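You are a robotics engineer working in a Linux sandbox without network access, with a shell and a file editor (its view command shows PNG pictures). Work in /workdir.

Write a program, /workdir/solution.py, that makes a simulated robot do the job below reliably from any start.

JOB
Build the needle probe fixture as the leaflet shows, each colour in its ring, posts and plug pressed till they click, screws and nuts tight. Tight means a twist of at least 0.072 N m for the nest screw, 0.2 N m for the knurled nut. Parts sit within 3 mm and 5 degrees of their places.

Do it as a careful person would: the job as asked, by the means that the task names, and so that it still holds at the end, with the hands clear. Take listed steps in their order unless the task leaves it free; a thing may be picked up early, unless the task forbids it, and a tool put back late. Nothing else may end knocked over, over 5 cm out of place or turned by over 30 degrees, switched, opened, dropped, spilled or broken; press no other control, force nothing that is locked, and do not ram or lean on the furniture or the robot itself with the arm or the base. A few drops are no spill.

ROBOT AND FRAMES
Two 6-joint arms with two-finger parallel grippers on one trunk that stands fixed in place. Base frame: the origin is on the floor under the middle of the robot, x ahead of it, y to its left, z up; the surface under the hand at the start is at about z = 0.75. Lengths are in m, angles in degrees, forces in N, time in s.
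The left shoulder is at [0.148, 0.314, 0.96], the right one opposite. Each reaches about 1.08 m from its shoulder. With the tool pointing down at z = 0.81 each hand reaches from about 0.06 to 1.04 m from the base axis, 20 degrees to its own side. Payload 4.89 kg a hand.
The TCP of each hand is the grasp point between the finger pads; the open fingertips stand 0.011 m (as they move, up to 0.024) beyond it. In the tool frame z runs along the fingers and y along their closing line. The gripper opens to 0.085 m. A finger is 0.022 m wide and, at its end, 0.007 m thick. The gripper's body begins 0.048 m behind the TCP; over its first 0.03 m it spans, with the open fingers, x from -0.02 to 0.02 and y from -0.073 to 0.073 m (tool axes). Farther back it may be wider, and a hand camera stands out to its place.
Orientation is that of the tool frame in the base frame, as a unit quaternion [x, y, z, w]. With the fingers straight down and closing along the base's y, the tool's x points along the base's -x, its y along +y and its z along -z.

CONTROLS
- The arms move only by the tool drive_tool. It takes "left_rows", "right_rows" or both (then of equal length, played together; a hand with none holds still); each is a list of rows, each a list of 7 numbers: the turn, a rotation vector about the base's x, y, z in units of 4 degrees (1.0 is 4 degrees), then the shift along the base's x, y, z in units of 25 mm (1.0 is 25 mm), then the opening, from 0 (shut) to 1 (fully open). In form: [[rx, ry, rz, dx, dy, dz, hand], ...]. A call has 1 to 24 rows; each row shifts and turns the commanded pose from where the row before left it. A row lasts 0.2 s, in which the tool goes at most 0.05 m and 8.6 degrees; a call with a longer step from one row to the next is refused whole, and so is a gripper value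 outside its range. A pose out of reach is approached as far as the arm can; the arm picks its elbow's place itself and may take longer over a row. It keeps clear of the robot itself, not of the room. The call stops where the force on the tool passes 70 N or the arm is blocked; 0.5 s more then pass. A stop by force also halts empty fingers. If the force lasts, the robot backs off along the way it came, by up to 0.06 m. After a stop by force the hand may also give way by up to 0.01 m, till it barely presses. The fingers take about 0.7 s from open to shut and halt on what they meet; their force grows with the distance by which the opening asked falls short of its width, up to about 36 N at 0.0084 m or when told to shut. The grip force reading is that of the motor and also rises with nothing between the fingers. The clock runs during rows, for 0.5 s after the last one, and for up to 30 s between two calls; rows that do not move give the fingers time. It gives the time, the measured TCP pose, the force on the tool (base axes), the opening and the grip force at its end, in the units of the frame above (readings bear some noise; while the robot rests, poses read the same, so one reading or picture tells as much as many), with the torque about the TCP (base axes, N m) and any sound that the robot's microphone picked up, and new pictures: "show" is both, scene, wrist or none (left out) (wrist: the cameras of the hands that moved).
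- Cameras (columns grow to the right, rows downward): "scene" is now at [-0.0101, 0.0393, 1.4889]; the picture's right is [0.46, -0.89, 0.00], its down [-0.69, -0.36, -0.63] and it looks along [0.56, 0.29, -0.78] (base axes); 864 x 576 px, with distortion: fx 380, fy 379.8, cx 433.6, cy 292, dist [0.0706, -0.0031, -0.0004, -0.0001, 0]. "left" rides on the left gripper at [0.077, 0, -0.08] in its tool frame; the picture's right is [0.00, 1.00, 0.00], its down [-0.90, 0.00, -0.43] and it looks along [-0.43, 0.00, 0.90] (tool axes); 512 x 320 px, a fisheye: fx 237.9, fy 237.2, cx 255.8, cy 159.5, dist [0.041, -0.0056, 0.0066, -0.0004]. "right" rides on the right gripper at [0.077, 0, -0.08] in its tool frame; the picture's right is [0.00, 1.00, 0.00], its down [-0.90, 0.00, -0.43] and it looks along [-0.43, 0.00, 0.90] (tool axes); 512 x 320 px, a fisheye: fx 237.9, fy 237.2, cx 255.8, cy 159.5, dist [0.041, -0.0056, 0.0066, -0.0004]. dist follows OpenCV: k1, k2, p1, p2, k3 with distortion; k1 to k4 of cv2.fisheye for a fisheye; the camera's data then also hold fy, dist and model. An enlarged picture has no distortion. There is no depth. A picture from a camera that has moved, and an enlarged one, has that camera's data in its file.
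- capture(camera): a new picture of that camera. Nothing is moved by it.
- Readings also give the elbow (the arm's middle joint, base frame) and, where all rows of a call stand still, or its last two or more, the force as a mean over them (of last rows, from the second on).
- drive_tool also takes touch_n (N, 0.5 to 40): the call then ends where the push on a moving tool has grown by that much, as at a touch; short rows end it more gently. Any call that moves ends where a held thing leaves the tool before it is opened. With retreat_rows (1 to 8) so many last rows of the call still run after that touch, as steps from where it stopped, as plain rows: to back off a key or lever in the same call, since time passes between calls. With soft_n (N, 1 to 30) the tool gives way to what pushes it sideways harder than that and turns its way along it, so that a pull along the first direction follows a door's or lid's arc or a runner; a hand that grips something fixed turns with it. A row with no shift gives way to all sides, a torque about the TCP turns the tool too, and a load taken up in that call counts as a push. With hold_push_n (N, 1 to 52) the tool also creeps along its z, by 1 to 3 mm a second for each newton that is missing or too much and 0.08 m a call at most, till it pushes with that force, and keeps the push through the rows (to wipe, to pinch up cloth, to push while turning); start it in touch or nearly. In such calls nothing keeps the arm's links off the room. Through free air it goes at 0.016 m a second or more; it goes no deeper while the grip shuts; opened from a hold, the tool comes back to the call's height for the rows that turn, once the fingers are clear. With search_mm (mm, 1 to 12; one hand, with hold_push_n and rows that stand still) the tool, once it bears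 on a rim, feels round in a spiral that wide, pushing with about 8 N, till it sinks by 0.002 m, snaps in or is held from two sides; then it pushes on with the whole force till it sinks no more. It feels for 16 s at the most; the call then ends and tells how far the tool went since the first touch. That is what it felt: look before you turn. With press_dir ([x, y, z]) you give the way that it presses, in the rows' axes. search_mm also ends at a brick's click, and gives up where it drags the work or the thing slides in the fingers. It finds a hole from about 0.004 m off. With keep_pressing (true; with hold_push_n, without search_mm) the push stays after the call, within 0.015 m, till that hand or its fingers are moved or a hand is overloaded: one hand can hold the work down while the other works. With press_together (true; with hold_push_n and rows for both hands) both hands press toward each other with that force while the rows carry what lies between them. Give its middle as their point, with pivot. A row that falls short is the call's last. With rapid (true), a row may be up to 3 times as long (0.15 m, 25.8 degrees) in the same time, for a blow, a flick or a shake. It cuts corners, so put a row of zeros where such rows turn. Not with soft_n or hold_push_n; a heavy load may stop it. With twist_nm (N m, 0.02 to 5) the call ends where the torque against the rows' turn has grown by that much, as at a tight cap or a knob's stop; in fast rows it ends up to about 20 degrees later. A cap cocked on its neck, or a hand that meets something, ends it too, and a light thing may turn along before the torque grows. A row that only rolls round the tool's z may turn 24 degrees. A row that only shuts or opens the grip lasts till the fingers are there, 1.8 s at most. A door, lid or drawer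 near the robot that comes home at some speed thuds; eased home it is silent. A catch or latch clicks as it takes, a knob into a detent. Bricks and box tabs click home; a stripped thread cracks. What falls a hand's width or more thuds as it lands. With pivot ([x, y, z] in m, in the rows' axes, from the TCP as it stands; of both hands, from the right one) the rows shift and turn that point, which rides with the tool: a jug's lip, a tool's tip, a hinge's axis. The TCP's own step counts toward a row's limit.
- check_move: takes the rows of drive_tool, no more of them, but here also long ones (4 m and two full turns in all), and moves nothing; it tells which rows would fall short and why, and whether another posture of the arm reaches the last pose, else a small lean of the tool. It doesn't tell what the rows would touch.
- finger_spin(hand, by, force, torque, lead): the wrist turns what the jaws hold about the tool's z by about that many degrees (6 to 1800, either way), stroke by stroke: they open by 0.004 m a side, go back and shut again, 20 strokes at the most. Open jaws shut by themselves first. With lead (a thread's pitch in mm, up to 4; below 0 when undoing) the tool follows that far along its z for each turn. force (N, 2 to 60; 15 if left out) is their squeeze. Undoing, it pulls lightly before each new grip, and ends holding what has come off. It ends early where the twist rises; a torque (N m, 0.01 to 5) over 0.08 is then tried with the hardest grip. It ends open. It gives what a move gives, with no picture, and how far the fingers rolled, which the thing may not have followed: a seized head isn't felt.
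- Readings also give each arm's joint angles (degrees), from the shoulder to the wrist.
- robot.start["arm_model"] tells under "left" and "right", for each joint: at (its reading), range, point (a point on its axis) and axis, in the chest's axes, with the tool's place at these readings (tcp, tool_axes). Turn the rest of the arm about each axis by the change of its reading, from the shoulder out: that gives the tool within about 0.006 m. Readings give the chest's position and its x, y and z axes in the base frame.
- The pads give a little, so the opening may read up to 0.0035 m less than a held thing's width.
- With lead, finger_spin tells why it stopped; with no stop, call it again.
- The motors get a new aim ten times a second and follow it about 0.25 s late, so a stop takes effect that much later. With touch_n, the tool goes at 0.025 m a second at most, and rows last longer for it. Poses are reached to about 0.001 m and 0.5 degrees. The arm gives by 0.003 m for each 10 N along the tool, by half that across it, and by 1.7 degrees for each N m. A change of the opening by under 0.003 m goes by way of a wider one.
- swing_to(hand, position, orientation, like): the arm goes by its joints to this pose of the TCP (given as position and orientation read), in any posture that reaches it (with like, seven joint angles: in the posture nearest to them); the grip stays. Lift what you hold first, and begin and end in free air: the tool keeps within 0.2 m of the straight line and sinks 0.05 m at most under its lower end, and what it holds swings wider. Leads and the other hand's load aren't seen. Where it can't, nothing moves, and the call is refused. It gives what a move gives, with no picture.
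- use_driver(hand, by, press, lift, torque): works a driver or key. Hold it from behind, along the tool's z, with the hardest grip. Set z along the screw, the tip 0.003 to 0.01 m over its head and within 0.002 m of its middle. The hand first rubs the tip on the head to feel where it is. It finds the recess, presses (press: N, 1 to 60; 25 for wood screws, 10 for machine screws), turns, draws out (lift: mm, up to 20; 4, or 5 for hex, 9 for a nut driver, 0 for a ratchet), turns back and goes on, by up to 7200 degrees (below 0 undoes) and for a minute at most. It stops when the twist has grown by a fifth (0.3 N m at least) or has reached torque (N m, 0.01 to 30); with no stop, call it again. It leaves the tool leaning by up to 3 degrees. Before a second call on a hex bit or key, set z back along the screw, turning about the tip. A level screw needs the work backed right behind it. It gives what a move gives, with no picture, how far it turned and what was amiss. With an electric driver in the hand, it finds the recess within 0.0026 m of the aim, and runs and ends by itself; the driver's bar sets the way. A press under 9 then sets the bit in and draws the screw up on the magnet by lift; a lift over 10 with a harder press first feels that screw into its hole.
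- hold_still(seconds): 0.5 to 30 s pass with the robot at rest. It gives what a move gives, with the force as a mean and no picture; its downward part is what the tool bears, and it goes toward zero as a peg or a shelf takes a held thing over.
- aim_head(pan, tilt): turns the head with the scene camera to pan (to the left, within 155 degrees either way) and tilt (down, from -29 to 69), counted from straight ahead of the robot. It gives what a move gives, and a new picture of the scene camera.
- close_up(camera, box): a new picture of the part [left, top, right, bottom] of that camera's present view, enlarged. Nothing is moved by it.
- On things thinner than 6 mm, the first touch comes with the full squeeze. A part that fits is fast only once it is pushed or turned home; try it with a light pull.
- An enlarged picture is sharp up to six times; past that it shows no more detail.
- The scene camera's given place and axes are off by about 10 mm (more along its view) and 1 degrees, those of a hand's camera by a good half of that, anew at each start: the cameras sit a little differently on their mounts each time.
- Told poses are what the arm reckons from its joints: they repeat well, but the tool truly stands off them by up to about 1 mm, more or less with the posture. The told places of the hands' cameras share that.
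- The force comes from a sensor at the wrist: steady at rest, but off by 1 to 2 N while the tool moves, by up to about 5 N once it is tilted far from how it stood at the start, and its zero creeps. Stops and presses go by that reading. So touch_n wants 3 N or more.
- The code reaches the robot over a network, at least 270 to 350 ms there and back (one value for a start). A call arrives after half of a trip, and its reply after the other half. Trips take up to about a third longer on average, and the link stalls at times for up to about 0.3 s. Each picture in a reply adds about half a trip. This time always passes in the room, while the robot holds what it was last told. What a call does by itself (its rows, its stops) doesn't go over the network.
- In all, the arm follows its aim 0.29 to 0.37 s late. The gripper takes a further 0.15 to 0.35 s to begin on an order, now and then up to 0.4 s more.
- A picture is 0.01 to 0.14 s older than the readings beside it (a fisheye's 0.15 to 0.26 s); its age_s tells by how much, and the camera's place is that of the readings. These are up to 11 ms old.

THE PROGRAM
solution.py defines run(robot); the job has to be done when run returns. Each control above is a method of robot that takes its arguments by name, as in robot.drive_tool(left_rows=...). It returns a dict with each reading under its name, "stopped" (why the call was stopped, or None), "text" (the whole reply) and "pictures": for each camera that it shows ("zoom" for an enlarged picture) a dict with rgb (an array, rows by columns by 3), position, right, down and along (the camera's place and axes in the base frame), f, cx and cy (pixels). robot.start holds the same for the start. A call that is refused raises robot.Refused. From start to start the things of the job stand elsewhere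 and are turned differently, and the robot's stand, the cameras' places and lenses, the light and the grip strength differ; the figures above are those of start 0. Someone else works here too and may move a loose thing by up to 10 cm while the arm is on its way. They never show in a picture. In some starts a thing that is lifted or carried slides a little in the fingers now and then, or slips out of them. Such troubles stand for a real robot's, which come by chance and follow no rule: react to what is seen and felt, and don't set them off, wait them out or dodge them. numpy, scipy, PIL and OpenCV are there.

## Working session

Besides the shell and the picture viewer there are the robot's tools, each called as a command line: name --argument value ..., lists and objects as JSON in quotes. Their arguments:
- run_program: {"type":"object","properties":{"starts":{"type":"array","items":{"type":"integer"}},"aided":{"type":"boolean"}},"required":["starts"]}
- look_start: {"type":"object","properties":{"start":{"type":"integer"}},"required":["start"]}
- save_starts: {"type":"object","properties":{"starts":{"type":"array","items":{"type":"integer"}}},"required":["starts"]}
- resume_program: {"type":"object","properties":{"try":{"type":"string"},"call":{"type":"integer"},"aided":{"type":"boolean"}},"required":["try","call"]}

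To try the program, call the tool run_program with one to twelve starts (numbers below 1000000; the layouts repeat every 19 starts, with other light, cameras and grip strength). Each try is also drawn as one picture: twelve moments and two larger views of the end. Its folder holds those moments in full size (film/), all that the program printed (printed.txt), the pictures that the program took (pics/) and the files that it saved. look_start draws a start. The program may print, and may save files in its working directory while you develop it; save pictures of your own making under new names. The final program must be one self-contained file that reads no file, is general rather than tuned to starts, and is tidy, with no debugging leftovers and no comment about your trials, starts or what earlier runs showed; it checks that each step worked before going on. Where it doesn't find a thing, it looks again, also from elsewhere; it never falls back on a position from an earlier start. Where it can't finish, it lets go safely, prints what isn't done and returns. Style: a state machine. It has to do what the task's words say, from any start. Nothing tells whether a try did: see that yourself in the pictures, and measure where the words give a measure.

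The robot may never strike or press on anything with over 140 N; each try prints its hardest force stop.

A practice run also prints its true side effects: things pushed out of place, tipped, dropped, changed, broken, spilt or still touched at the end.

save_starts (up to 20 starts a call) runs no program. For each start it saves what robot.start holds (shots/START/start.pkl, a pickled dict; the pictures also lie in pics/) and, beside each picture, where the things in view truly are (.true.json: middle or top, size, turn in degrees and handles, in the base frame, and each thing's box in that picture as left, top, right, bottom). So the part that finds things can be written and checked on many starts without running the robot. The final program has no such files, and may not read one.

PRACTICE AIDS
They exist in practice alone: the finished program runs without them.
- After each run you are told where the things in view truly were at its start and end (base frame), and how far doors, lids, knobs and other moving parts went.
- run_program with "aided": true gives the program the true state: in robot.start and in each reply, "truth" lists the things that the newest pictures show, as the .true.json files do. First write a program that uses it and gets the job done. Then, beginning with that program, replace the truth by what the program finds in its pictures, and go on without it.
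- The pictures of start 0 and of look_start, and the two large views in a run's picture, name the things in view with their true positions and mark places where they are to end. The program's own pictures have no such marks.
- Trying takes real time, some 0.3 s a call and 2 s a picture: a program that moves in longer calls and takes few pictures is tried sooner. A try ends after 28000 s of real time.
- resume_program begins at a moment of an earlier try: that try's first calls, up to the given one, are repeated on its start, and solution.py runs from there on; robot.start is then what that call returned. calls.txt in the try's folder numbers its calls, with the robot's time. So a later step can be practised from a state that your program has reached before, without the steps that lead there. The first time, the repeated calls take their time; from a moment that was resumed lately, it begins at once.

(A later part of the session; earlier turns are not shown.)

```bash
cd /workdir; wc -l src/*.py; cat src/g_machine.py
```

```text
   102 src/a_geom.py
   156 src/b_shape.py
   290 src/c_parts.py
   386 src/d_vision.py
   192 src/e_arm.py
   334 src/f_bench.py
   584 src/g_machine.py
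  2044 total
# ---------------------------------------------------------------- the job

# 'place' is the part's pose on the base. It meets the fixture 'entry' above that place, is turned
# rather than pushed for the last 'thread', and 'clicks' if it has to be pressed home. The
# screwdriver's step is to tighten the screws; at its place it is brought in line with the hand.
Step = namedtuple("Step", "kind place entry thread clicks", defaults=(0, False))
STEPS = [Step(NEST, pose((0, 0, PLATE)), 6),
         *(Step(SCREW, pose((x, 0, 12)), 9) for x in SCREW_HOLES),
         Step(DRIVER, pose((0, 0, NEST_FLOOR)), 0),
         Step(BOARD, pose((0, 0, NEST_FLOOR)), 5),
         *(Step(SLEEVE, pose((x, 0, PLATE)), STUD_TOP - PLATE) for x in STUDS),
         Step(BRIDGE, pose((0, 0, 43)), STUD_TOP - 43),
         *(Step(NUT, pose((x, 0, 55)), STUD_TOP - 55, thread=7) for x in STUDS),
         *(Step(PROBES[colour], pose((x, y, 23)), 32) for colour, x, y in PROBE_RINGS),
         Step(PLUG, pose((*SOCKET, PLATE)), 6, clicks=True),
         *(Step(POSTS[colour], pose((*POST_RINGS[colour], 5)), 8, clicks=True) for colour in ("black", "red"))]
STOCK = [(DRIVER, 1), (BRIDGE, 1), (NEST, 1), (BOARD, 1), (PLUG, 1), (NUT, 2),
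         *((post, 1) for post in POSTS.values()), (SLEEVE, 2), (SCREW, 2)]
SURVEY_SPOTS = np.array([(560, y, TABLE) for y in (745, 495, 245, -5)] + [(815, y, TABLE) for y in (-5, 245, 495, 745)])
SURVEY_ROLLS = (0, 80, -80)
MOST_TRIES = 20
NUT_PITCH, NUT_TWIST, SCREW_TWIST = 1.25, 0.32, 0.15


class State(Enum):
    PARK = auto()
    SURVEY = auto()
    CALIBRATE = auto()
    TAKE_STOCK = auto()
    CHOOSE = auto()
    SEARCH = auto()
    APPROACH = auto()
    GRASP = auto()
    PLACE = auto()
    LAY_DOWN = auto()
    TURN_OVER = auto()
    PUT_BACK = auto()
    CARRY_DRIVER = auto()
    DRIVE_SCREW = auto()
    CHECK_DRIVER = auto()
    TURN_NUT = auto()
    CHECK = auto()
    RECOVER = auto()
    REVIEW = auto()
    END = auto()


class Builder:
    """The state machine: each state is the method of its name and returns the next state."""

    def __init__(self, robot):
        self.robot, self.arm, self.bench = robot, Arm(robot), Bench()
        DEV.bench, DEV.builder = self.bench, self  #dev
        self.pictures, self.base, self.lane = [], None, SURVEY_SPOTS[:, 0].max()
        self.left, self.fitted, self.tries, self.number = set(range(len(STEPS))), {}, [0] * len(STEPS), 0
        self.slack_screws, self.driver_home = list(SCREW_HOLES), None
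        self.thing, self.plan, self.grip = None, None, None
        self.aside, self.fastened = False, False

    @property
    def step(self):
        return STEPS[self.number]

    @property
    def goal(self):
        return self.base @ self.step.place

    def build(self):
        state = State.PARK
        state = getattr(DEV, 'first', state)  #dev
        while state is not State.END:
            DEV.tag = f"{state.name} {self.step.kind.name}"; DEV.say(state.name, self.number, self.step.kind.name); DEV.snap(self, state)  #dev
            try:
                state = getattr(self, state.name.lower())()
            except (Dropped, Blocked, self.robot.Refused) as trouble:
                DEV.say(state.name, self.step.kind.name, repr(trouble), self.arm.tool[:3, 3], loud=True)  #dev
                self.tries[self.number] += 1
                state = State.RECOVER if self.bench.things and self.tries[self.number] <= MOST_TRIES else State.END

    def finish(self):
        """Lets go, takes the hand away and tells what isn't done."""
        for action in (self.put_back, self.retire):
            try:
                action()
            except (Dropped, Blocked, self.robot.Refused):
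                print(f"The arm could not {action.__name__.replace('_', ' ')}.")
        driver_work = "tighten the screws" if self.slack_screws else "put the screwdriver back"
        kinds = (STEPS[number].kind for number in sorted(self.left))
        left = ", ".join(driver_work if kind is DRIVER else "fit the " + kind.name for kind in kinds)
        print("Not done: " + left if left else "The fixture is built.")

    def retire(self):
        self.arm.travel(pose((480, 480, TABLE + 280), FINGERS_DOWN), self.lane)

    def view(self, point, roll, radius):
        """A picture of what lies within the radius of a point, or None if the arm can't bring the camera there."""
        tool = self.arm.outlook(point, roll, max(210, radius / 0.48))
        if strain(tool) == np.inf or self.bench.crowding(tool, 0, WIDE_OPEN, self.bench.walls) == np.inf:
            return None
        if not self.arm.load_width:
            self.arm.opening = WIDE_OPEN
        self.arm.travel(tool, self.lane)
        return self.arm.look(point, radius)

    def views(self, points, rolls, radius):
        return list(filter(None, (self.view(point, roll, radius) for point, roll in product(points, rolls))))

    # ---- getting to know the bench

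    def park(self):
        return State.SURVEY if park_right_arm(self.robot) else State.END

    def survey(self):
        self.pictures = []
        for roll in SURVEY_ROLLS:
            self.pictures += self.views(SURVEY_SPOTS, [roll], 204)
            self.arm.gains = white_balance(self.pictures)
            for picture in self.pictures:
                picture.balance(self.arm.gains)
            places = GRID[WITHIN_REACH] + UP * TABLE
            found = best_first(sighting for picture in self.pictures for sighting in detect(picture, BASE, places))
            if found and found[0].quality > PLAIN:
                self.base = found[0].pose
                self.lane = self.base[0, 3] + 25
                return State.CALIBRATE
        return State.END

    def calibrate(self):
        """Finds how the camera sits on the hand, from views of the base all round and a touch on its plate."""
        arm, middle, pictures, frames = self.arm, BASE.centre(self.base), [], []
        places = grid_around(apply(self.base, BASE.anchor), 32, self.base[2, 3])
        for roll, aside, distance in ((100, 0, 240), (0, 90, 300), (0, -90, 300), (-100, 0, 240)):
            arm.travel(arm.outlook(middle + (0, aside, 0), roll, distance), self.lane)
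            picture = arm.look(middle, 150)
            found = detect(picture, BASE, places)
            if found and found[0].quality > 0.6:
                pictures.append(picture)
                frames.append(found[0].pose)
        tip = fingertip(0)
        arm.opening = 0
        arm.travel(pose(apply(self.base, (0, 28, PLATE)), FINGERS_DOWN), self.lane)
        touched = arm.lower([(TABLE + PLATE + tip + 10, 10), (TABLE + tip - 5, 1.5)], 5)
        plate_height = arm.tool[2, 3] - tip
        arm.rise()
        if touched and len(pictures) >= 3:
            arm.mount_error, self.base, misfit = calibrate(pictures, frames, plate_height)
            DEV.say('cal', off(arm.mount_error, np.eye(4)), self.base[:3, 3], yaw_of(self.base), misfit, loud=True); DEV.data.update(err=arm.mount_error, base=self.base, gains=arm.gains)  #dev
            if misfit < 0.7:
                return State.TAKE_STOCK
        self.tries[0] += 4
        return State.SURVEY if self.tries[0] < MOST_TRIES else State.END

    def take_stock(self):
        bench, pictures, self.pictures = self.bench, self.pictures, []
        for picture in pictures:
            picture.correct(self.arm.mount_error)
        bench.table = self.base[2, 3]
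        bench.things.append(Thing(BASE, self.base))
        bench.note_ground(pictures)
        bench.note_walls()
        bench.revise(pictures)
        for kind, count in STOCK:
            bench.discover(pictures, kind, count, fallen=kind is DRIVER)
        bench.ground[:] = UNSEEN
        bench.note_ground(pictures)
        DEV.say('stock', len(bench.things), loud=True); DEV.data.update(ground=bench.ground.copy())  #dev
        return State.CHOOSE

    def find_base(self):
        """Makes sure of the base, which can slide on the table; returns the move that it is seen to have made."""
        arm, table = self.arm, self.bench.table
        fixture, middle = make_base(STEPS[number] for number in self.fitted), BASE.centre(self.base)
        blinded = arm.load_width and self.thing.kind.flat
        for roll in (None,) if blinded else (None, *SURVEY_ROLLS):
            picture = arm.look(middle, 150) if roll is None else self.view(middle, roll, 158)
            if not picture:
                continue
            screens = [(self.thing.kind.shape, arm.tool @ inverse(self.grip.tool))] if arm.load_width else []
            starts = [self.base]
            if roll is not None:
                places = grid_around(apply(self.base, BASE.anchor), 140, table)
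                starts += [pose((*seen.pose[:2, 3], table), yaw=yaw_of(seen.pose))
                           for seen in detect(picture, fixture, places, screens)]
            frames = [fit([picture], fixture, start, STANDING, 2, screens) for start in starts]
            seen = best_first(Sighting(edge_quality(picture, fixture, frame, screens, 0.25), frame)
                              for frame in frames)[0]
            DEV.say('  base', seen.quality, off(seen.pose, self.base), loud=roll is not None or np.abs(off(seen.pose, self.base)).max() > 2); DEV.add(kind='base', guess=self.base, pose=seen.pose, q=seen.quality)  #dev
            if seen.quality > 0.6:
                return self.move_base(seen.pose)
        return np.eye(4)

    def move_base(self, frame):
        move, self.base = frame @ inverse(self.base), frame
        for thing in self.bench.things:
            if thing.kind is BASE or thing in self.fitted.values():
                thing.pose = move @ thing.pose
        return move

    # ---- finding a part

    def choose(self):
        """Picks the first step that is left, and the thing to take for it or out of its way."""
        if not self.left:
            return State.REVIEW
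        self.number, self.fastened = min(self.left), False
        if self.tries[self.number] >= MOST_TRIES:
            return State.END
        ready = self.bench.loose(self.step.kind)
        if ready:
            self.thing = self.bench.lying_on(ready[0]) or ready[0]
        else:
            self.thing = None if self.bench.trails[self.step.kind] else self.bench.propped_up()
        return State.APPROACH if self.thing else State.SEARCH

    def sweeps(self):
        """Sets of wide pictures: of where the part was last seen, and then of the whole table."""
        trails = self.bench.trails[self.step.kind]
        while trails:
            yield self.views([np.r_[trails.pop()[:2], self.bench.table + 10]], SURVEY_ROLLS, 140)
        for roll in SURVEY_ROLLS:
            yield self.views(SURVEY_SPOTS, [roll], 192)

    def search(self):
        """Follows up the leads of each sweep with a closer look from three sides."""
        kind, bench = self.step.kind, self.bench
        bench.dead_ends = []
        for pictures in self.sweeps():
            bench.revise(pictures)
            leads = [] if bench.loose(kind) else bench.leads(pictures, kind)
            while leads and not bench.loose(kind):
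                DEV.say('  lead', leads[0])  #dev
                bench.discover(self.views(leads[:1], SURVEY_ROLLS, kind.radius + 20), kind, fallen=True)
                bench.dead_ends.append(leads.pop(0))
            bench.note_ground(pictures)
            if bench.loose(kind):
                DEV.say('found', kind.name, len(bench.dead_ends), bench.loose(kind)[0].centre(), tilt_of(bench.loose(kind)[0].pose), loud=True)  #dev
                return State.CHOOSE
        return State.CHOOSE if bench.propped_up() else State.END

    def lose(self, place):
        self.bench.forget(self.thing, place)
        return State.CHOOSE

    def make_plan(self):
        """A plan to fit the thing, or else to put it aside so that it is easier to take."""
        thing, bench = self.thing, self.bench
        plan, homeward = None, thing.kind is DRIVER and not self.slack_screws
        if thing.kind is self.step.kind:
            goal = self.driver_home if homeward else shifted(self.goal, UP * self.step.thread)
            plan = bench.plan(thing, [goal], thing.kind.grips)
        self.aside = homeward or not plan
        if thing.kind.is_upturned(thing.pose):
            plan = bench.turning_plan(thing)
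        return plan or bench.resting_plan(thing) or bench.rescue_plan(thing)

    def approach(self):
        """Goes over the thing and measures it, if it can be seen from there."""
        arm, bench, thing = self.arm, self.bench, self.thing
        self.tries[self.number] += 1
        self.plan = self.make_plan()
        for last_look in (False, False, True):
            if not self.plan:
                DEV.say('no plan', thing.kind.name, thing.pose[:3, 3], tilt_of(thing.pose), loud=True)  #dev
                break
            DEV.say('  plan', self.plan.cost, 'aside', self.aside, 'tool', self.plan.tool[:3, 3], *heading(self.plan.tool), 'goal', *heading(self.plan.goal @ self.plan.grip.tool))  #dev
            arm.opening = WIDE_OPEN
            arm.travel(self.plan.tool, self.lane)
            picture = arm.look(thing.centre(), thing.kind.radius + 30)
            if picture.shows(apply(thing.pose, thing.kind.shape.spots), bench.screens(thing)).mean() < 0.6:
                return State.GRASP
            seen = recognise(picture, thing.kind, thing.pose, bench.screens(thing))
            DEV.say('  seen', seen.quality, off(seen.pose, thing.pose), loud=seen.quality < PLAIN); DEV.add(kind=thing.kind.name, guess=thing.pose, pose=seen.pose, q=seen.quality)  #dev
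            if seen.quality < FAINT:
                bench.failed_tools.append(self.plan.tool)
                break
            thing.pose = bench.settled(thing.kind, seen.pose)
            bench.note_ground([picture])
            self.plan = self.make_plan()
            if self.plan and (last_look or is_near(raised(self.plan.tool), arm.tool)):
                return State.GRASP
        bench.missed_places.append(thing.centre())
        return self.lose(thing.centre())

    # ---- moving a part

    def grasp(self):
        arm, plan = self.arm, self.plan
        arm.travel(plan.tool, self.lane)
        arm.open_to(plan.opening)
        arm.lower([(plan.tool[2, 3] + 4, 10), (plan.tool[2, 3], 2)], 5)
        if arm.tool[2, 3] < plan.tool[2, 3] + 3 and (arm.pinch() if plan.grip.makeshift else arm.shut_on(plan.grip.width)):
            if self.thing.kind is DRIVER and self.driver_home is None:
                self.driver_home = self.thing.pose
            self.note_grip(plan.grip)
            arm.rise()
            if plan.grip.makeshift:
                return State.LAY_DOWN
            if self.thing.kind is DRIVER and not self.aside:
                return State.CARRY_DRIVER
            return State.TURN_OVER if self.thing.kind.is_upturned(self.thing.pose) else State.PLACE
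< truncated lines 310-321 >
...Finds how the part sits in the fingers now; tells whether the picture shows that."""
        kind = self.thing.kind
        grip, slips = (self.grip, DRIVER_SLIPS) if kind is DRIVER else (self.plan.grip, PART_SLIPS)
        return self.look_at_grip(self.arm.tool @ inverse(grip.tool), slips,
                                 kind.corners.mean(0), np.ptp(kind.corners, axis=0).max() / 2 + 16)

    def look_at_grip(self, expected, slips, point, radius):
        kind, tool = self.thing.kind, self.arm.tool
        seen = find_in_hand(self.arm.look(apply(expected, point), radius), kind, expected, tool, slips)
        DEV.say('  in hand', kind.name, seen.quality, off(inverse(tool) @ seen.pose, inverse(tool) @ expected), *([(inverse(tool) @ seen.pose)[:3, 3], apply(inverse(seen.pose) @ tool, PADS)] if kind is DRIVER else []), loud=seen.quality < PLAIN or kind is DRIVER or np.abs(off(seen.pose, expected)).max() > 2.5); DEV.add(kind=kind.name, guess=expected, pose=seen.pose, q=seen.quality)  #dev
        if seen.quality > FAINT:
            self.note_grip(self.grip._replace(tool=inverse(seen.pose) @ tool))
        return seen.quality > FAINT

    def place(self):
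        """Brings the part over its goal, lines it up as it sits in the fingers and lowers it by feel."""
        arm, bench, thing, goal = self.arm, self.bench, self.thing, self.plan.goal
        arm.travel(goal @ self.grip.tool, self.lane)
        for feel in (False, True, True):
            if not self.measure_grip():
                break
            if not self.aside:
                goal = self.find_base() @ goal
            if not bench.can_hold(thing, goal, self.grip):
                DEV.say('cannot hold', thing.kind.name, loud=True)  #dev
                self.aside, goal = True, bench.resting_place(thing, self.grip)
                if goal is None:
                    break
            target = goal @ self.grip.tool
            target = DEV.spoil(self, target)  #dev
            arm.travel(target, self.lane)
            if self.seat(target[2, 3], feel):
                if thing.kind is not self.step.kind:
                    bench.trails[self.step.kind].append(thing.centre())
                thing.pose = goal
                arm.open_to(self.grip.width + RELEASE_GAP)
                arm.rise()
                return State.CHECK_DRIVER if thing.kind is DRIVER else State.CHOOSE if self.aside else State.CHECK
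            arm.rise()
        return State.PUT_BACK

    def seat(self, height, feel):
        """Lowers the part till it stops, if told so feeling for its hole; tells whether it can be let go there.

        'height' is where the tool is once the part is down. After each stop the hand gives way, so that
        a part that rubs in its hole goes farther the next time.
        """
        arm, step = self.arm, self.step
        way = self.thing.kind.corners[:, 2].max() / 2 if self.aside else step.entry - step.thread
        stages = [(height + way + 4, 10), (height + way - 3, 1.5), (height + 4, 3.5), (height - 10, 1.5)]
        arm.clicked, left = False, np.inf
        while arm.lower(stages, 4 if self.aside else 6):
            before, left = left, arm.tool[2, 3] - height
            DEV.say('  seat', self.thing.kind.name, left, loud=abs(left) > 1.5 and not step.clicks)  #dev
            if feel and left > 1.5:
                arm.feel_for_hole()
                DEV.say('  felt', arm.tool[2, 3] - height, loud=True)  #dev
                feel, left = False, np.inf
            elif step.clicks and not self.aside:
                if left < way + 3:
                    arm.lower([(height - 12, 1)], 20)
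                self.fastened = arm.clicked
                DEV.say('  press', self.fastened, arm.tool[2, 3] - height, loud=not self.fastened)  #dev
                return self.fastened
            elif left < 1.5 or left > before - 0.7:
                return left < (2.5 if self.aside else min(0.6 * way, 10))
        return False

    def touch_down(self, target):
        """Comes down on a tool pose till something is touched; tells whether it is."""
        self.arm.travel(target, self.lane)
        return self.arm.lower([(target[2, 3] + 35, 10), (target[2, 3] - 10, 2)], 4)

    def let_go(self):
        self.arm.open_to(self.plan.opening)
        self.arm.rise()

    def lay_down(self):
        """Sets a part that is held anyhow down in the open, to be looked at afresh."""
        self.touch_down(self.plan.goal @ self.grip.tool)
        self.let_go()
        self.bench.trails[self.thing.kind].append(self.thing.centre())
        return self.lose(self.thing.kind.centre(self.plan.goal))

    def turn_over(self):
        """Stands an upturned part on its far end and eases it down, letting it swivel between the pads."""
        arm, goal = self.arm, self.plan.goal
        self.touch_down(goal @ self.grip.tool)
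        foot, pads = min(apply(goal, self.thing.kind.corners), key=lambda corner: corner[2]), apply(arm.aim, (0, 0, 15))
        arc = (foot + turn(part * swing(goal[:3, 2], UP)) @ (pads - foot) for part in np.linspace(0, 1, 24))
        arm.play([shifted(arm.aim, point - pads) for point in arc if point[2] > self.bench.table + 22], touch_n=12)
        self.let_go()
        return self.lose((foot + arm.tool[:3, 3]) / 2)

    def put_back(self):
        """Sets a held thing down where it was taken, to be looked at afresh."""
        arm, plan, thing = self.arm, self.plan, self.thing
        if not arm.load_width:
            return State.CHOOSE
        DEV.say('put back', self.thing.kind.name, loud=True)  #dev
        if thing.kind is DRIVER and not self.aside and abs(slant_of(self.grip) - slant_of(plan.grip)) > 5:
            self.swivel(slant_of(plan.grip), 2.5)
        source = plan.tool @ inverse(plan.grip.tool)
        self.touch_down(source @ self.grip.tool if self.bench.can_hold(thing, source, self.grip) else plan.tool)
        DEV.say('  down', off(arm.tool, plan.tool), off(arm.tool @ inverse(self.grip.tool), source), loud=True)  #dev
        self.let_go()
        self.bench.failed_tools.append(plan.tool)
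        if thing.kind is DRIVER:
            return State.CHECK_DRIVER
        self.find_base()
        return self.lose(thing.centre())

    def recover(self):
        """After a drop or a blocked move: gets clear and finds out where the part is."""
        place = self.arm.tool[:3, 3]
        if self.arm.load_width:
            return State.PUT_BACK
        self.arm.open_to(min(self.arm.width + RELEASE_GAP, WIDE_OPEN))
        self.arm.rise()
        if self.thing is None or self.thing not in self.bench.things or not self.thing.loose:
            return State.CHOOSE
        if self.thing.kind is self.step.kind is not DRIVER and level_gap(place, self.goal[:, 3]) < 50:
            return State.CHECK
        behind = (self.thing.centre() - place) * (1, 1, 0)
        return self.lose(place + unit(behind) * min(np.linalg.norm(behind), 75))

    # ---- working the screwdriver

    def standing(self):
        """The tool pose at which the held screwdriver stands on its tip in the nest."""
        return pose(self.goal[:3, 3], self.plan.goal[:3, :3]) @ self.grip.tool

    def carry_driver(self):
        """Brings the screwdriver over the nest, looking before and after how it sits in the fingers."""
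        if not self.measure_grip():
            return State.PUT_BACK
        self.find_base()
        self.arm.travel(self.standing(), self.lane)
        return State.DRIVE_SCREW if self.measure_grip() else State.PUT_BACK

    def swivel(self, slant, tolerance):
        """Stands the screwdriver on its tip and turns the pads on its handle; tells whether it gets to this slant."""
        arm = self.arm
        for _ in range(5):
            touched = self.touch_down(self.standing())
            frame = arm.tool @ inverse(self.grip.tool)
            DEV.say('  stand', touched, frame[2, 3] - self.goal[2, 3], arm.width, loud=True)  #dev
            frame[2, 3] = self.goal[2, 3]
            self.note_grip(self.grip._replace(tool=inverse(frame) @ arm.tool))
            seen = self.look_at_grip(frame, STANDING_SLIPS, UP * 60, 25 + 1.2 * abs(slant_of(self.grip)))
            angle = slant_of(self.grip) - slant
            if abs(angle) < tolerance:
                return touched and seen
            frame, start = arm.tool @ inverse(self.grip.tool), arm.aim
            feeds = np.linspace(1.8, 1.8 + abs(angle) / 12, int(abs(angle) / 3) + 3)
            arm.play([shifted(turned(start, start[:3, 1] * part, apply(start, PADS)), -UP * feed)
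                      for part, feed in zip(np.linspace(0, angle, len(feeds)), feeds)])
            self.note_grip(self.grip._replace(tool=inverse(frame) @ arm.tool))
        return False

    def drive_screw(self):
        """Turns a screw till the twist stops the screwdriver twice, with its tip as low as in a seated head."""
        arm = self.arm
        if not self.swivel(0, 1):
            return State.PUT_BACK
        self.find_base()
        seat, tip = apply(self.base, (self.slack_screws[0], 0, NEST_FLOOR)), inverse(self.grip.tool)[:3, 3]
        over = pose(seat + UP * 12, turn(UP * heading(arm.tool)[0]) @ FINGERS_DOWN) @ pose(-tip)
        arm.travel(over, self.lane)
        firm = 0
        for _ in range(7):
            arm.move(over, step=10)
            wrist = arm.wrist
            arm.drive(by=2400, press=10, lift=4, torque=SCREW_TWIST)
            height = apply(arm.tool, tip)[2] - seat[2]
            DEV.say('  drive', arm.stop, DEV.last.get('turned'), apply(arm.tool, tip) - seat, *heading(arm.tool), wrist, arm.wrist, arm.width, loud=True)  #dev
            firm = firm + 1 if "twist" in arm.stop and height < 1.5 else 0
            amiss = arm.stop and "twist" not in arm.stop
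            arm.move(shifted(arm.aim, UP * (14 - height)), step=5)
            DEV.tag = 'driven'; arm.look(seat, 25); DEV.say([(t['centre'], t['yaw']) for t in DEV.truth or () if 'screw' in t['name']], loud=True)  #dev
            if firm == 2 or amiss:
                break
        if firm == 2:
            self.slack_screws.pop(0)
        else:
            self.tries[self.number] += 3
        return State.DRIVE_SCREW if self.slack_screws and self.tries[self.number] < MOST_TRIES else State.PUT_BACK

    def check_driver(self):
        """Looks where the screwdriver lies; its step is done once it is back home with the screws tight."""
        thing, home = self.thing, self.driver_home
        self.arm.open_to(WIDE_OPEN)
        picture = self.arm.look(thing.centre(), DRIVER.radius + 30)
        seen = recognise(picture, DRIVER, thing.pose, self.bench.screens(thing))
        DEV.say('  driver', seen.quality, off(seen.pose, thing.pose), loud=True); DEV.add(kind=DRIVER.name, guess=thing.pose, pose=seen.pose, q=seen.quality)  #dev
        if seen.quality < FAINT:
            return self.lose(thing.centre())
        thing.pose = seen.pose
        if not self.slack_screws and all(level_gap(apply(seen.pose, end), apply(home, end)) < 25 for end in (UP, 200 * UP)):
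            self.left.discard(self.number)
        return State.CHOOSE

    # ---- fastening and checking

    def height_over(self, picture, number, thing, least=PLAIN):
        """How far above its place the picture shows a step's part, or None if it isn't there."""
        step = STEPS[number]
        goal = self.base @ step.place
        seen = best_first(sight(picture, step.kind, shifted(goal, UP * lift), IN_PLACE, 1.2, self.bench.screens(thing))
                          for lift in np.arange(0, step.thread + 3, 2.0))[0]
        DEV.say('  check', step.kind.name, seen.quality, off(seen.pose, goal), loud=seen.quality < PLAIN); DEV.add(kind=step.kind.name, guess=goal, pose=seen.pose, q=seen.quality)  #dev
        height, centred = seen.pose[2, 3] - goal[2, 3], level_gap(seen.pose[:, 3], goal[:, 3]) < 2.5
        return height if seen.quality > least and centred and height > -2.3 and tilt_of(seen.pose) < 4 else None

    def check(self):
        """Looks whether the part is in its place; a nut goes on to be turned and comes back here."""
        step, thing = self.step, self.thing
        middle, radius, least = step.kind.centre(self.goal), step.kind.radius + 15, FAINT if self.fastened else PLAIN
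        self.arm.open_to(WIDE_OPEN)
        height = self.height_over(self.arm.look(middle, radius), self.number, thing, least)
        for roll in SURVEY_ROLLS:
            if height is None:
                self.find_base()
                picture = self.view(step.kind.centre(self.goal), roll, radius)
                height = picture and self.height_over(picture, self.number, thing, least)
        if height is None:
            DEV.say('check failed', step.kind.name, loud=True)  #dev
            return self.lose(self.goal[:3, 3])
        thing.pose = shifted(self.goal, UP * height)
        if step.thread and not self.fastened:
            return State.TURN_NUT
        if height < 2.5 and (self.fastened or not step.clicks):
            thing.pose, thing.loose, self.fitted[self.number] = self.goal, False, thing
            self.left.remove(self.number)
        DEV.say('  fitted', step.kind.name, self.number in self.fitted, height, loud=self.number not in self.fitted)  #dev
        return State.CHOOSE

    def turn_nut(self):
        arm, grip = self.arm, NUT.grips[0]
        frame = self.bench.best_hold(NUT.alike(self.thing.pose), grip, grip.width + 10, self.bench.solids(self.thing))[1]
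        hold = shifted(frame @ grip.tool, UP * 1.5)
        arm.opening = grip.width + 10
        arm.travel(hold, self.lane)
        arm.lower([(hold[2, 3], 10)], 5)
        for _ in range(5):
            arm.spin(by=1800, lead=NUT_PITCH, torque=NUT_TWIST)
            self.fastened = "torque asked" in arm.stop
            if self.fastened:
                break
        DEV.say('nut', _, self.fastened, hold[2, 3] - arm.tool[2, 3], loud=True)  #dev
        arm.travel(hold, self.lane)
        self.tries[self.number] += 0 if self.fastened else 4
        return State.CHECK if self.tries[self.number] <= MOST_TRIES else State.END

    def review(self):
        """Looks at the whole fixture from three sides; a part on top that has left its place is done again."""
        middle = apply(self.base, (0, -10, 35))
        pictures = self.views([middle], (-60, 0, 60), 125)
        gone = [number for number, thing in self.fitted.items()
                if thing.kind not in (NEST, SCREW, BOARD, SLEEVE)
                and all(self.height_over(picture, number, thing) is None for picture in pictures)]
        DEV.say('review', gone, loud=True)  #dev
        for number in gone:
            self.thing = self.fitted.pop(number)
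            self.left.add(number)
            self.lose(self.thing.centre())
        return State.CHOOSE if gone else State.END


def run(robot):
    builder = Builder(robot)
    builder.build()
    builder.finish()
```

```bash
cd /workdir; sed -n 305,325p src/g_machine.py; cat src/e_arm.py
```

```text
        return self.lose(self.thing.centre())

    def note_grip(self, grip):
        self.grip = grip
        self.arm.hold(apply(inverse(grip.tool), self.thing.kind.corners))

    def measure_grip(self):
        """Finds how the part sits in the fingers now; tells whether the picture shows that."""
        kind = self.thing.kind
        grip, slips = (self.grip, DRIVER_SLIPS) if kind is DRIVER else (self.plan.grip, PART_SLIPS)
        return self.look_at_grip(self.arm.tool @ inverse(grip.tool), slips,
                                 kind.corners.mean(0), np.ptp(kind.corners, axis=0).max() / 2 + 16)

    def look_at_grip(self, expected, slips, point, radius):
        kind, tool = self.thing.kind, self.arm.tool
        seen = find_in_hand(self.arm.look(apply(expected, point), radius), kind, expected, tool, slips)
        DEV.say('  in hand', kind.name, seen.quality, off(inverse(tool) @ seen.pose, inverse(tool) @ expected), *([(inverse(tool) @ seen.pose)[:3, 3], apply(inverse(seen.pose) @ tool, PADS)] if kind is DRIVER else []), loud=seen.quality < PLAIN or kind is DRIVER or np.abs(off(seen.pose, expected)).max() > 2.5); DEV.add(kind=kind.name, guess=expected, pose=seen.pose, q=seen.quality)  #dev
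        if seen.quality > FAINT:
            self.note_grip(self.grip._replace(tool=inverse(seen.pose) @ tool))
        return seen.quality > FAINT

# ---------------------------------------------------------------- the arm

SHOULDER = np.array([60.0, 420.0, 960.0])
SIDE_OFFSET, WRIST_OFFSET, HAND_LENGTH, LONGEST_SPAN = 134.0, 100.0, 242.0, 800.0
CLEAR_HEIGHT = TABLE + 92
WIDE_OPEN = 85.0


class Dropped(Exception):
    """The held part has left the fingers."""


class Blocked(Exception):
    """A move through free air did not get to its end."""


def arm_posture(tool):
    """For a tool pose: the arm's bearing, the span of its long links and the height of their end."""
    wrist = tool[:3, 3] - HAND_LENGTH * tool[:3, 2] - SHOULDER
    bearing = np.arctan2(wrist[1], wrist[0]) + np.arcsin(min(SIDE_OFFSET / np.hypot(*wrist[:2]), 1))
    ahead = np.array([np.cos(bearing), np.sin(bearing), 0])
    joint = wrist - WRIST_OFFSET * unit(np.cross(tool[:3, 2], np.cross(UP, ahead)))
    return np.degrees(bearing), np.hypot(joint @ ahead, joint[2]), joint[2] + SHOULDER[2]


def heading(tool):
    """The tool's roll, counted as the wrist has to turn for it, and its lean as a rotation vector."""
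    lean, bearing = swing(-UP, tool[:3, 2]), arm_posture(tool)[0]
    return bearing + wrap(yaw_of(turn(-lean) @ tool[:3, :3] @ FINGERS_DOWN) - bearing), lean


def raised(tool, load=()):
    """The pose over this one at which the hand and its load are above all on the table."""
    lowest = apply(tool, np.vstack([hand_corners(12), *load]))[:, 2].min()
    return shifted(tool, UP * max(CLEAR_HEIGHT - lowest, 0))


def strain(tool):
    """How awkward a tool pose is for the arm; infinite if it is out of reach."""
    (bearing, _, height), (roll, lean) = arm_posture(tool), heading(tool)
    span = arm_posture(shifted(tool, UP * (CLEAR_HEIGHT - TABLE)))[1]
    if not 200 < span < LONGEST_SPAN or abs(roll - bearing) > 160 or height < TABLE + 145 or tilt_of(tool) < 118:
        return np.inf
    return abs(roll) / 90 + np.linalg.norm(lean) / 15 + 3 * ramp(span, LONGEST_SPAN - 25, LONGEST_SPAN)


def is_near(tool, other):
    return level_gap(tool[:, 3], other[:, 3]) < 45 and np.linalg.norm(rotvec_of(tool[:3, :3] @ other[:3, :3].T)) < 35


def path(start, end, step):
    """Poses from one to the other, a row apart."""
    (roll, lean), (end_roll, end_lean) = heading(start), heading(end)
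    shift, angle = end[:3, 3] - start[:3, 3], abs(end_roll - roll) + np.linalg.norm(end_lean - lean)
    count = int(max(np.linalg.norm(shift) / step, angle / 8.3)) + 1
    return [pose(start[:3, 3] + part * shift,
                 turn(lean + part * (end_lean - lean)) @ turn(UP * (roll + part * (end_roll - roll))) @ FINGERS_DOWN)
            for part in np.arange(1, count + 1) / count]


class Arm:
    """The left arm. 'tool' is its measured pose and 'aim' the commanded one."""

    def __init__(self, robot):
        self.robot = robot
        self.load, self.load_width, self.clicked = (), None, False
        self.read(robot.start)
        self.aim, self.opening = self.tool, self.width
        self.lens = robot.start["pictures"]["left"]
        self.mount = inverse(self.tool) @ told_camera(self.lens)
        self.mount_error, self.gains = np.eye(4), np.ones(3)

    def read(self, reply):
        self.tool = pose(1000 * np.array(reply["left_position"]),
                         Rotation.from_quat(reply["left_orientation"]).as_matrix())
        self.width, self.wrist = 1000 * reply["left_width"], reply["left_joint angles"][-1]
        self.stop = reply["stopped"] or ""
        self.clicked |= "heard: snap" in reply["text"]
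        DEV.reply(self, reply)  #dev
        if self.stop or "out of reach" in reply["text"]:
            self.aim = self.tool
        if self.load_width and ("left the tool" in self.stop or self.width < self.load_width / 2):
            self.load, self.load_width = (), None
            raise Dropped

    def play(self, poses, openings=None, **options):
        """Runs through poses, one to a row; tells whether it was stopped on the way."""
        steps = list(zip(poses, openings or [self.opening] * len(poses)))
        for first in range(0, len(steps), 24):
            rows = []
            for target, self.opening in steps[first:first + 24]:
                rows.append([*rotvec_of(target[:3, :3] @ self.aim[:3, :3].T) / 4,
                             *(target[:3, 3] - self.aim[:3, 3]) / 25, min(self.opening / WIDE_OPEN, 1)])
                self.aim = target
            self.read(self.robot.drive_tool(left_rows=np.round(rows, 6).tolist(), **options))
            if self.stop:
                return True
        return False

    def move(self, *targets, step=40):
        """Moves through free air by way of the targets."""
        poses = [self.aim]
        for target in targets:
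            poses += path(poses[-1], target, step)
        if self.play(poses[1:]) or np.linalg.norm(self.tool[:3, 3] - poses[-1][:3, 3]) > 6:
            raise Blocked
        self.aim = self.tool

    def rise(self):
        if raised(self.aim, self.load)[2, 3] > self.aim[2, 3] + 3:
            self.move(raised(self.aim, self.load), step=12 if self.load_width else 20)

    def travel(self, target, lane):
        """Goes to the target, or over it if it is low; far moves and turns are made no farther out than the lane."""
        self.rise()
        ends = [self.aim, raised(target, self.load)]
        if not is_near(*ends):
            ends[1:1] = [shifted(end, (min(lane - end[0, 3], 0), 0, 0)) for end in ends]
        self.move(*(raised(stage, self.load) for leg in zip(ends, ends[1:]) for stage in path(*leg, 38)), step=49)

    def lower(self, stages, force):
        """Goes straight down by stages of (height, step) till it meets this force; tells whether it did."""
        poses = [self.aim]
        for height, step in stages:
            if height < poses[-1][2, 3]:
                poses += path(poses[-1], shifted(poses[-1], UP * (height - poses[-1][2, 3])), step)
        return self.play(poses[1:], touch_n=force)

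    def feel_for_hole(self):
        self.play([self.aim] * 3, hold_push_n=8, search_mm=4, press_dir=[0, 0, -1])
        self.aim = self.tool

    def hold(self, corners):
        """Notes that a part with these corners (tool frame) is between the fingers."""
        self.load, self.load_width = corners, self.width

    def open_to(self, opening):
        self.load, self.load_width = (), None
        if opening != self.opening:
            self.play([self.aim], [opening])

    def shut_on(self, width):
        """Shuts the fingers on a thing of this width; tells whether it is there."""
        if width > 20:
            self.open_to(width - 6)  # no farther yet: empty fingers reach down as they shut
        if self.width > width - 2.5:
            self.open_to(0)
        return abs(self.width - width) < 2.5

    def pinch(self):
        """Shuts the fingers by steps till they squeeze something lightly; tells whether they do."""
        while self.opening > 0 and self.width < self.opening + 1.3:
            self.open_to(max(self.opening - 3.1, 0))
        return self.width > 3.5

    def spin(self, **options):
        self.read(self.robot.finger_spin(hand="left", **options))
        self.aim, self.opening = self.tool, self.width

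    def drive(self, **options):
        self.read(self.robot.use_driver(hand="left", **options))
        self.aim = self.tool

    def look(self, point, radius):
        """An enlarged picture of what lies within the radius of a point."""
        local = apply(inverse(self.tool @ self.mount @ self.mount_error), point)
        angle = np.arctan2(np.hypot(*local[:2]), local[2])
        outward = self.lens["f"] * angle * (1 + self.lens["dist"][0] * angle ** 2) * unit(local[:2])
        size = np.array(self.lens["rgb"].shape[1::-1])
        half = int(np.clip(self.lens["f"] * np.arctan2(radius, np.linalg.norm(local)), 43, size[1] / 2))
        middle = np.clip(np.rint(outward + (self.lens["cx"], self.lens["cy"])), half, size - half).astype(int)
        reply = self.robot.close_up(camera="left", box=np.r_[middle - half, middle + half].tolist())
        DEV.picture(self, reply)  #dev
        return Picture(reply["pictures"]["zoom"], (finger_shape(self.width), self.tool), self.mount_error, self.gains)

    def outlook(self, point, roll, distance):
        """A tool pose from which the camera sees the point aslant, out of the glare and past the fingers."""
        axes = turn(UP * roll) @ turn((0, -12, 0)) @ FINGERS_DOWN
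        sight = turn(UP * roll) @ turn((0, -27, 0)) @ -UP
        return pose(point - distance * sight - axes @ self.mount[:3, 3], axes)


def park_right_arm(robot):
    """Takes the right hand up and out of the way; tells whether it got there."""
    here = 1000 * np.array(robot.start["right_position"])
    for target in ((min(here[0], 500), here[1], 1100), (400, -520, 1100)):
        count = int(np.linalg.norm(target - here) / 45) + 1
        row = [0.0, 0.0, 0.0, *((target - here) / count / 25).tolist(), 1.0]
        here = 1000 * np.array(robot.drive_tool(right_rows=[row] * count)["right_position"])
    return here[1] < -400
```

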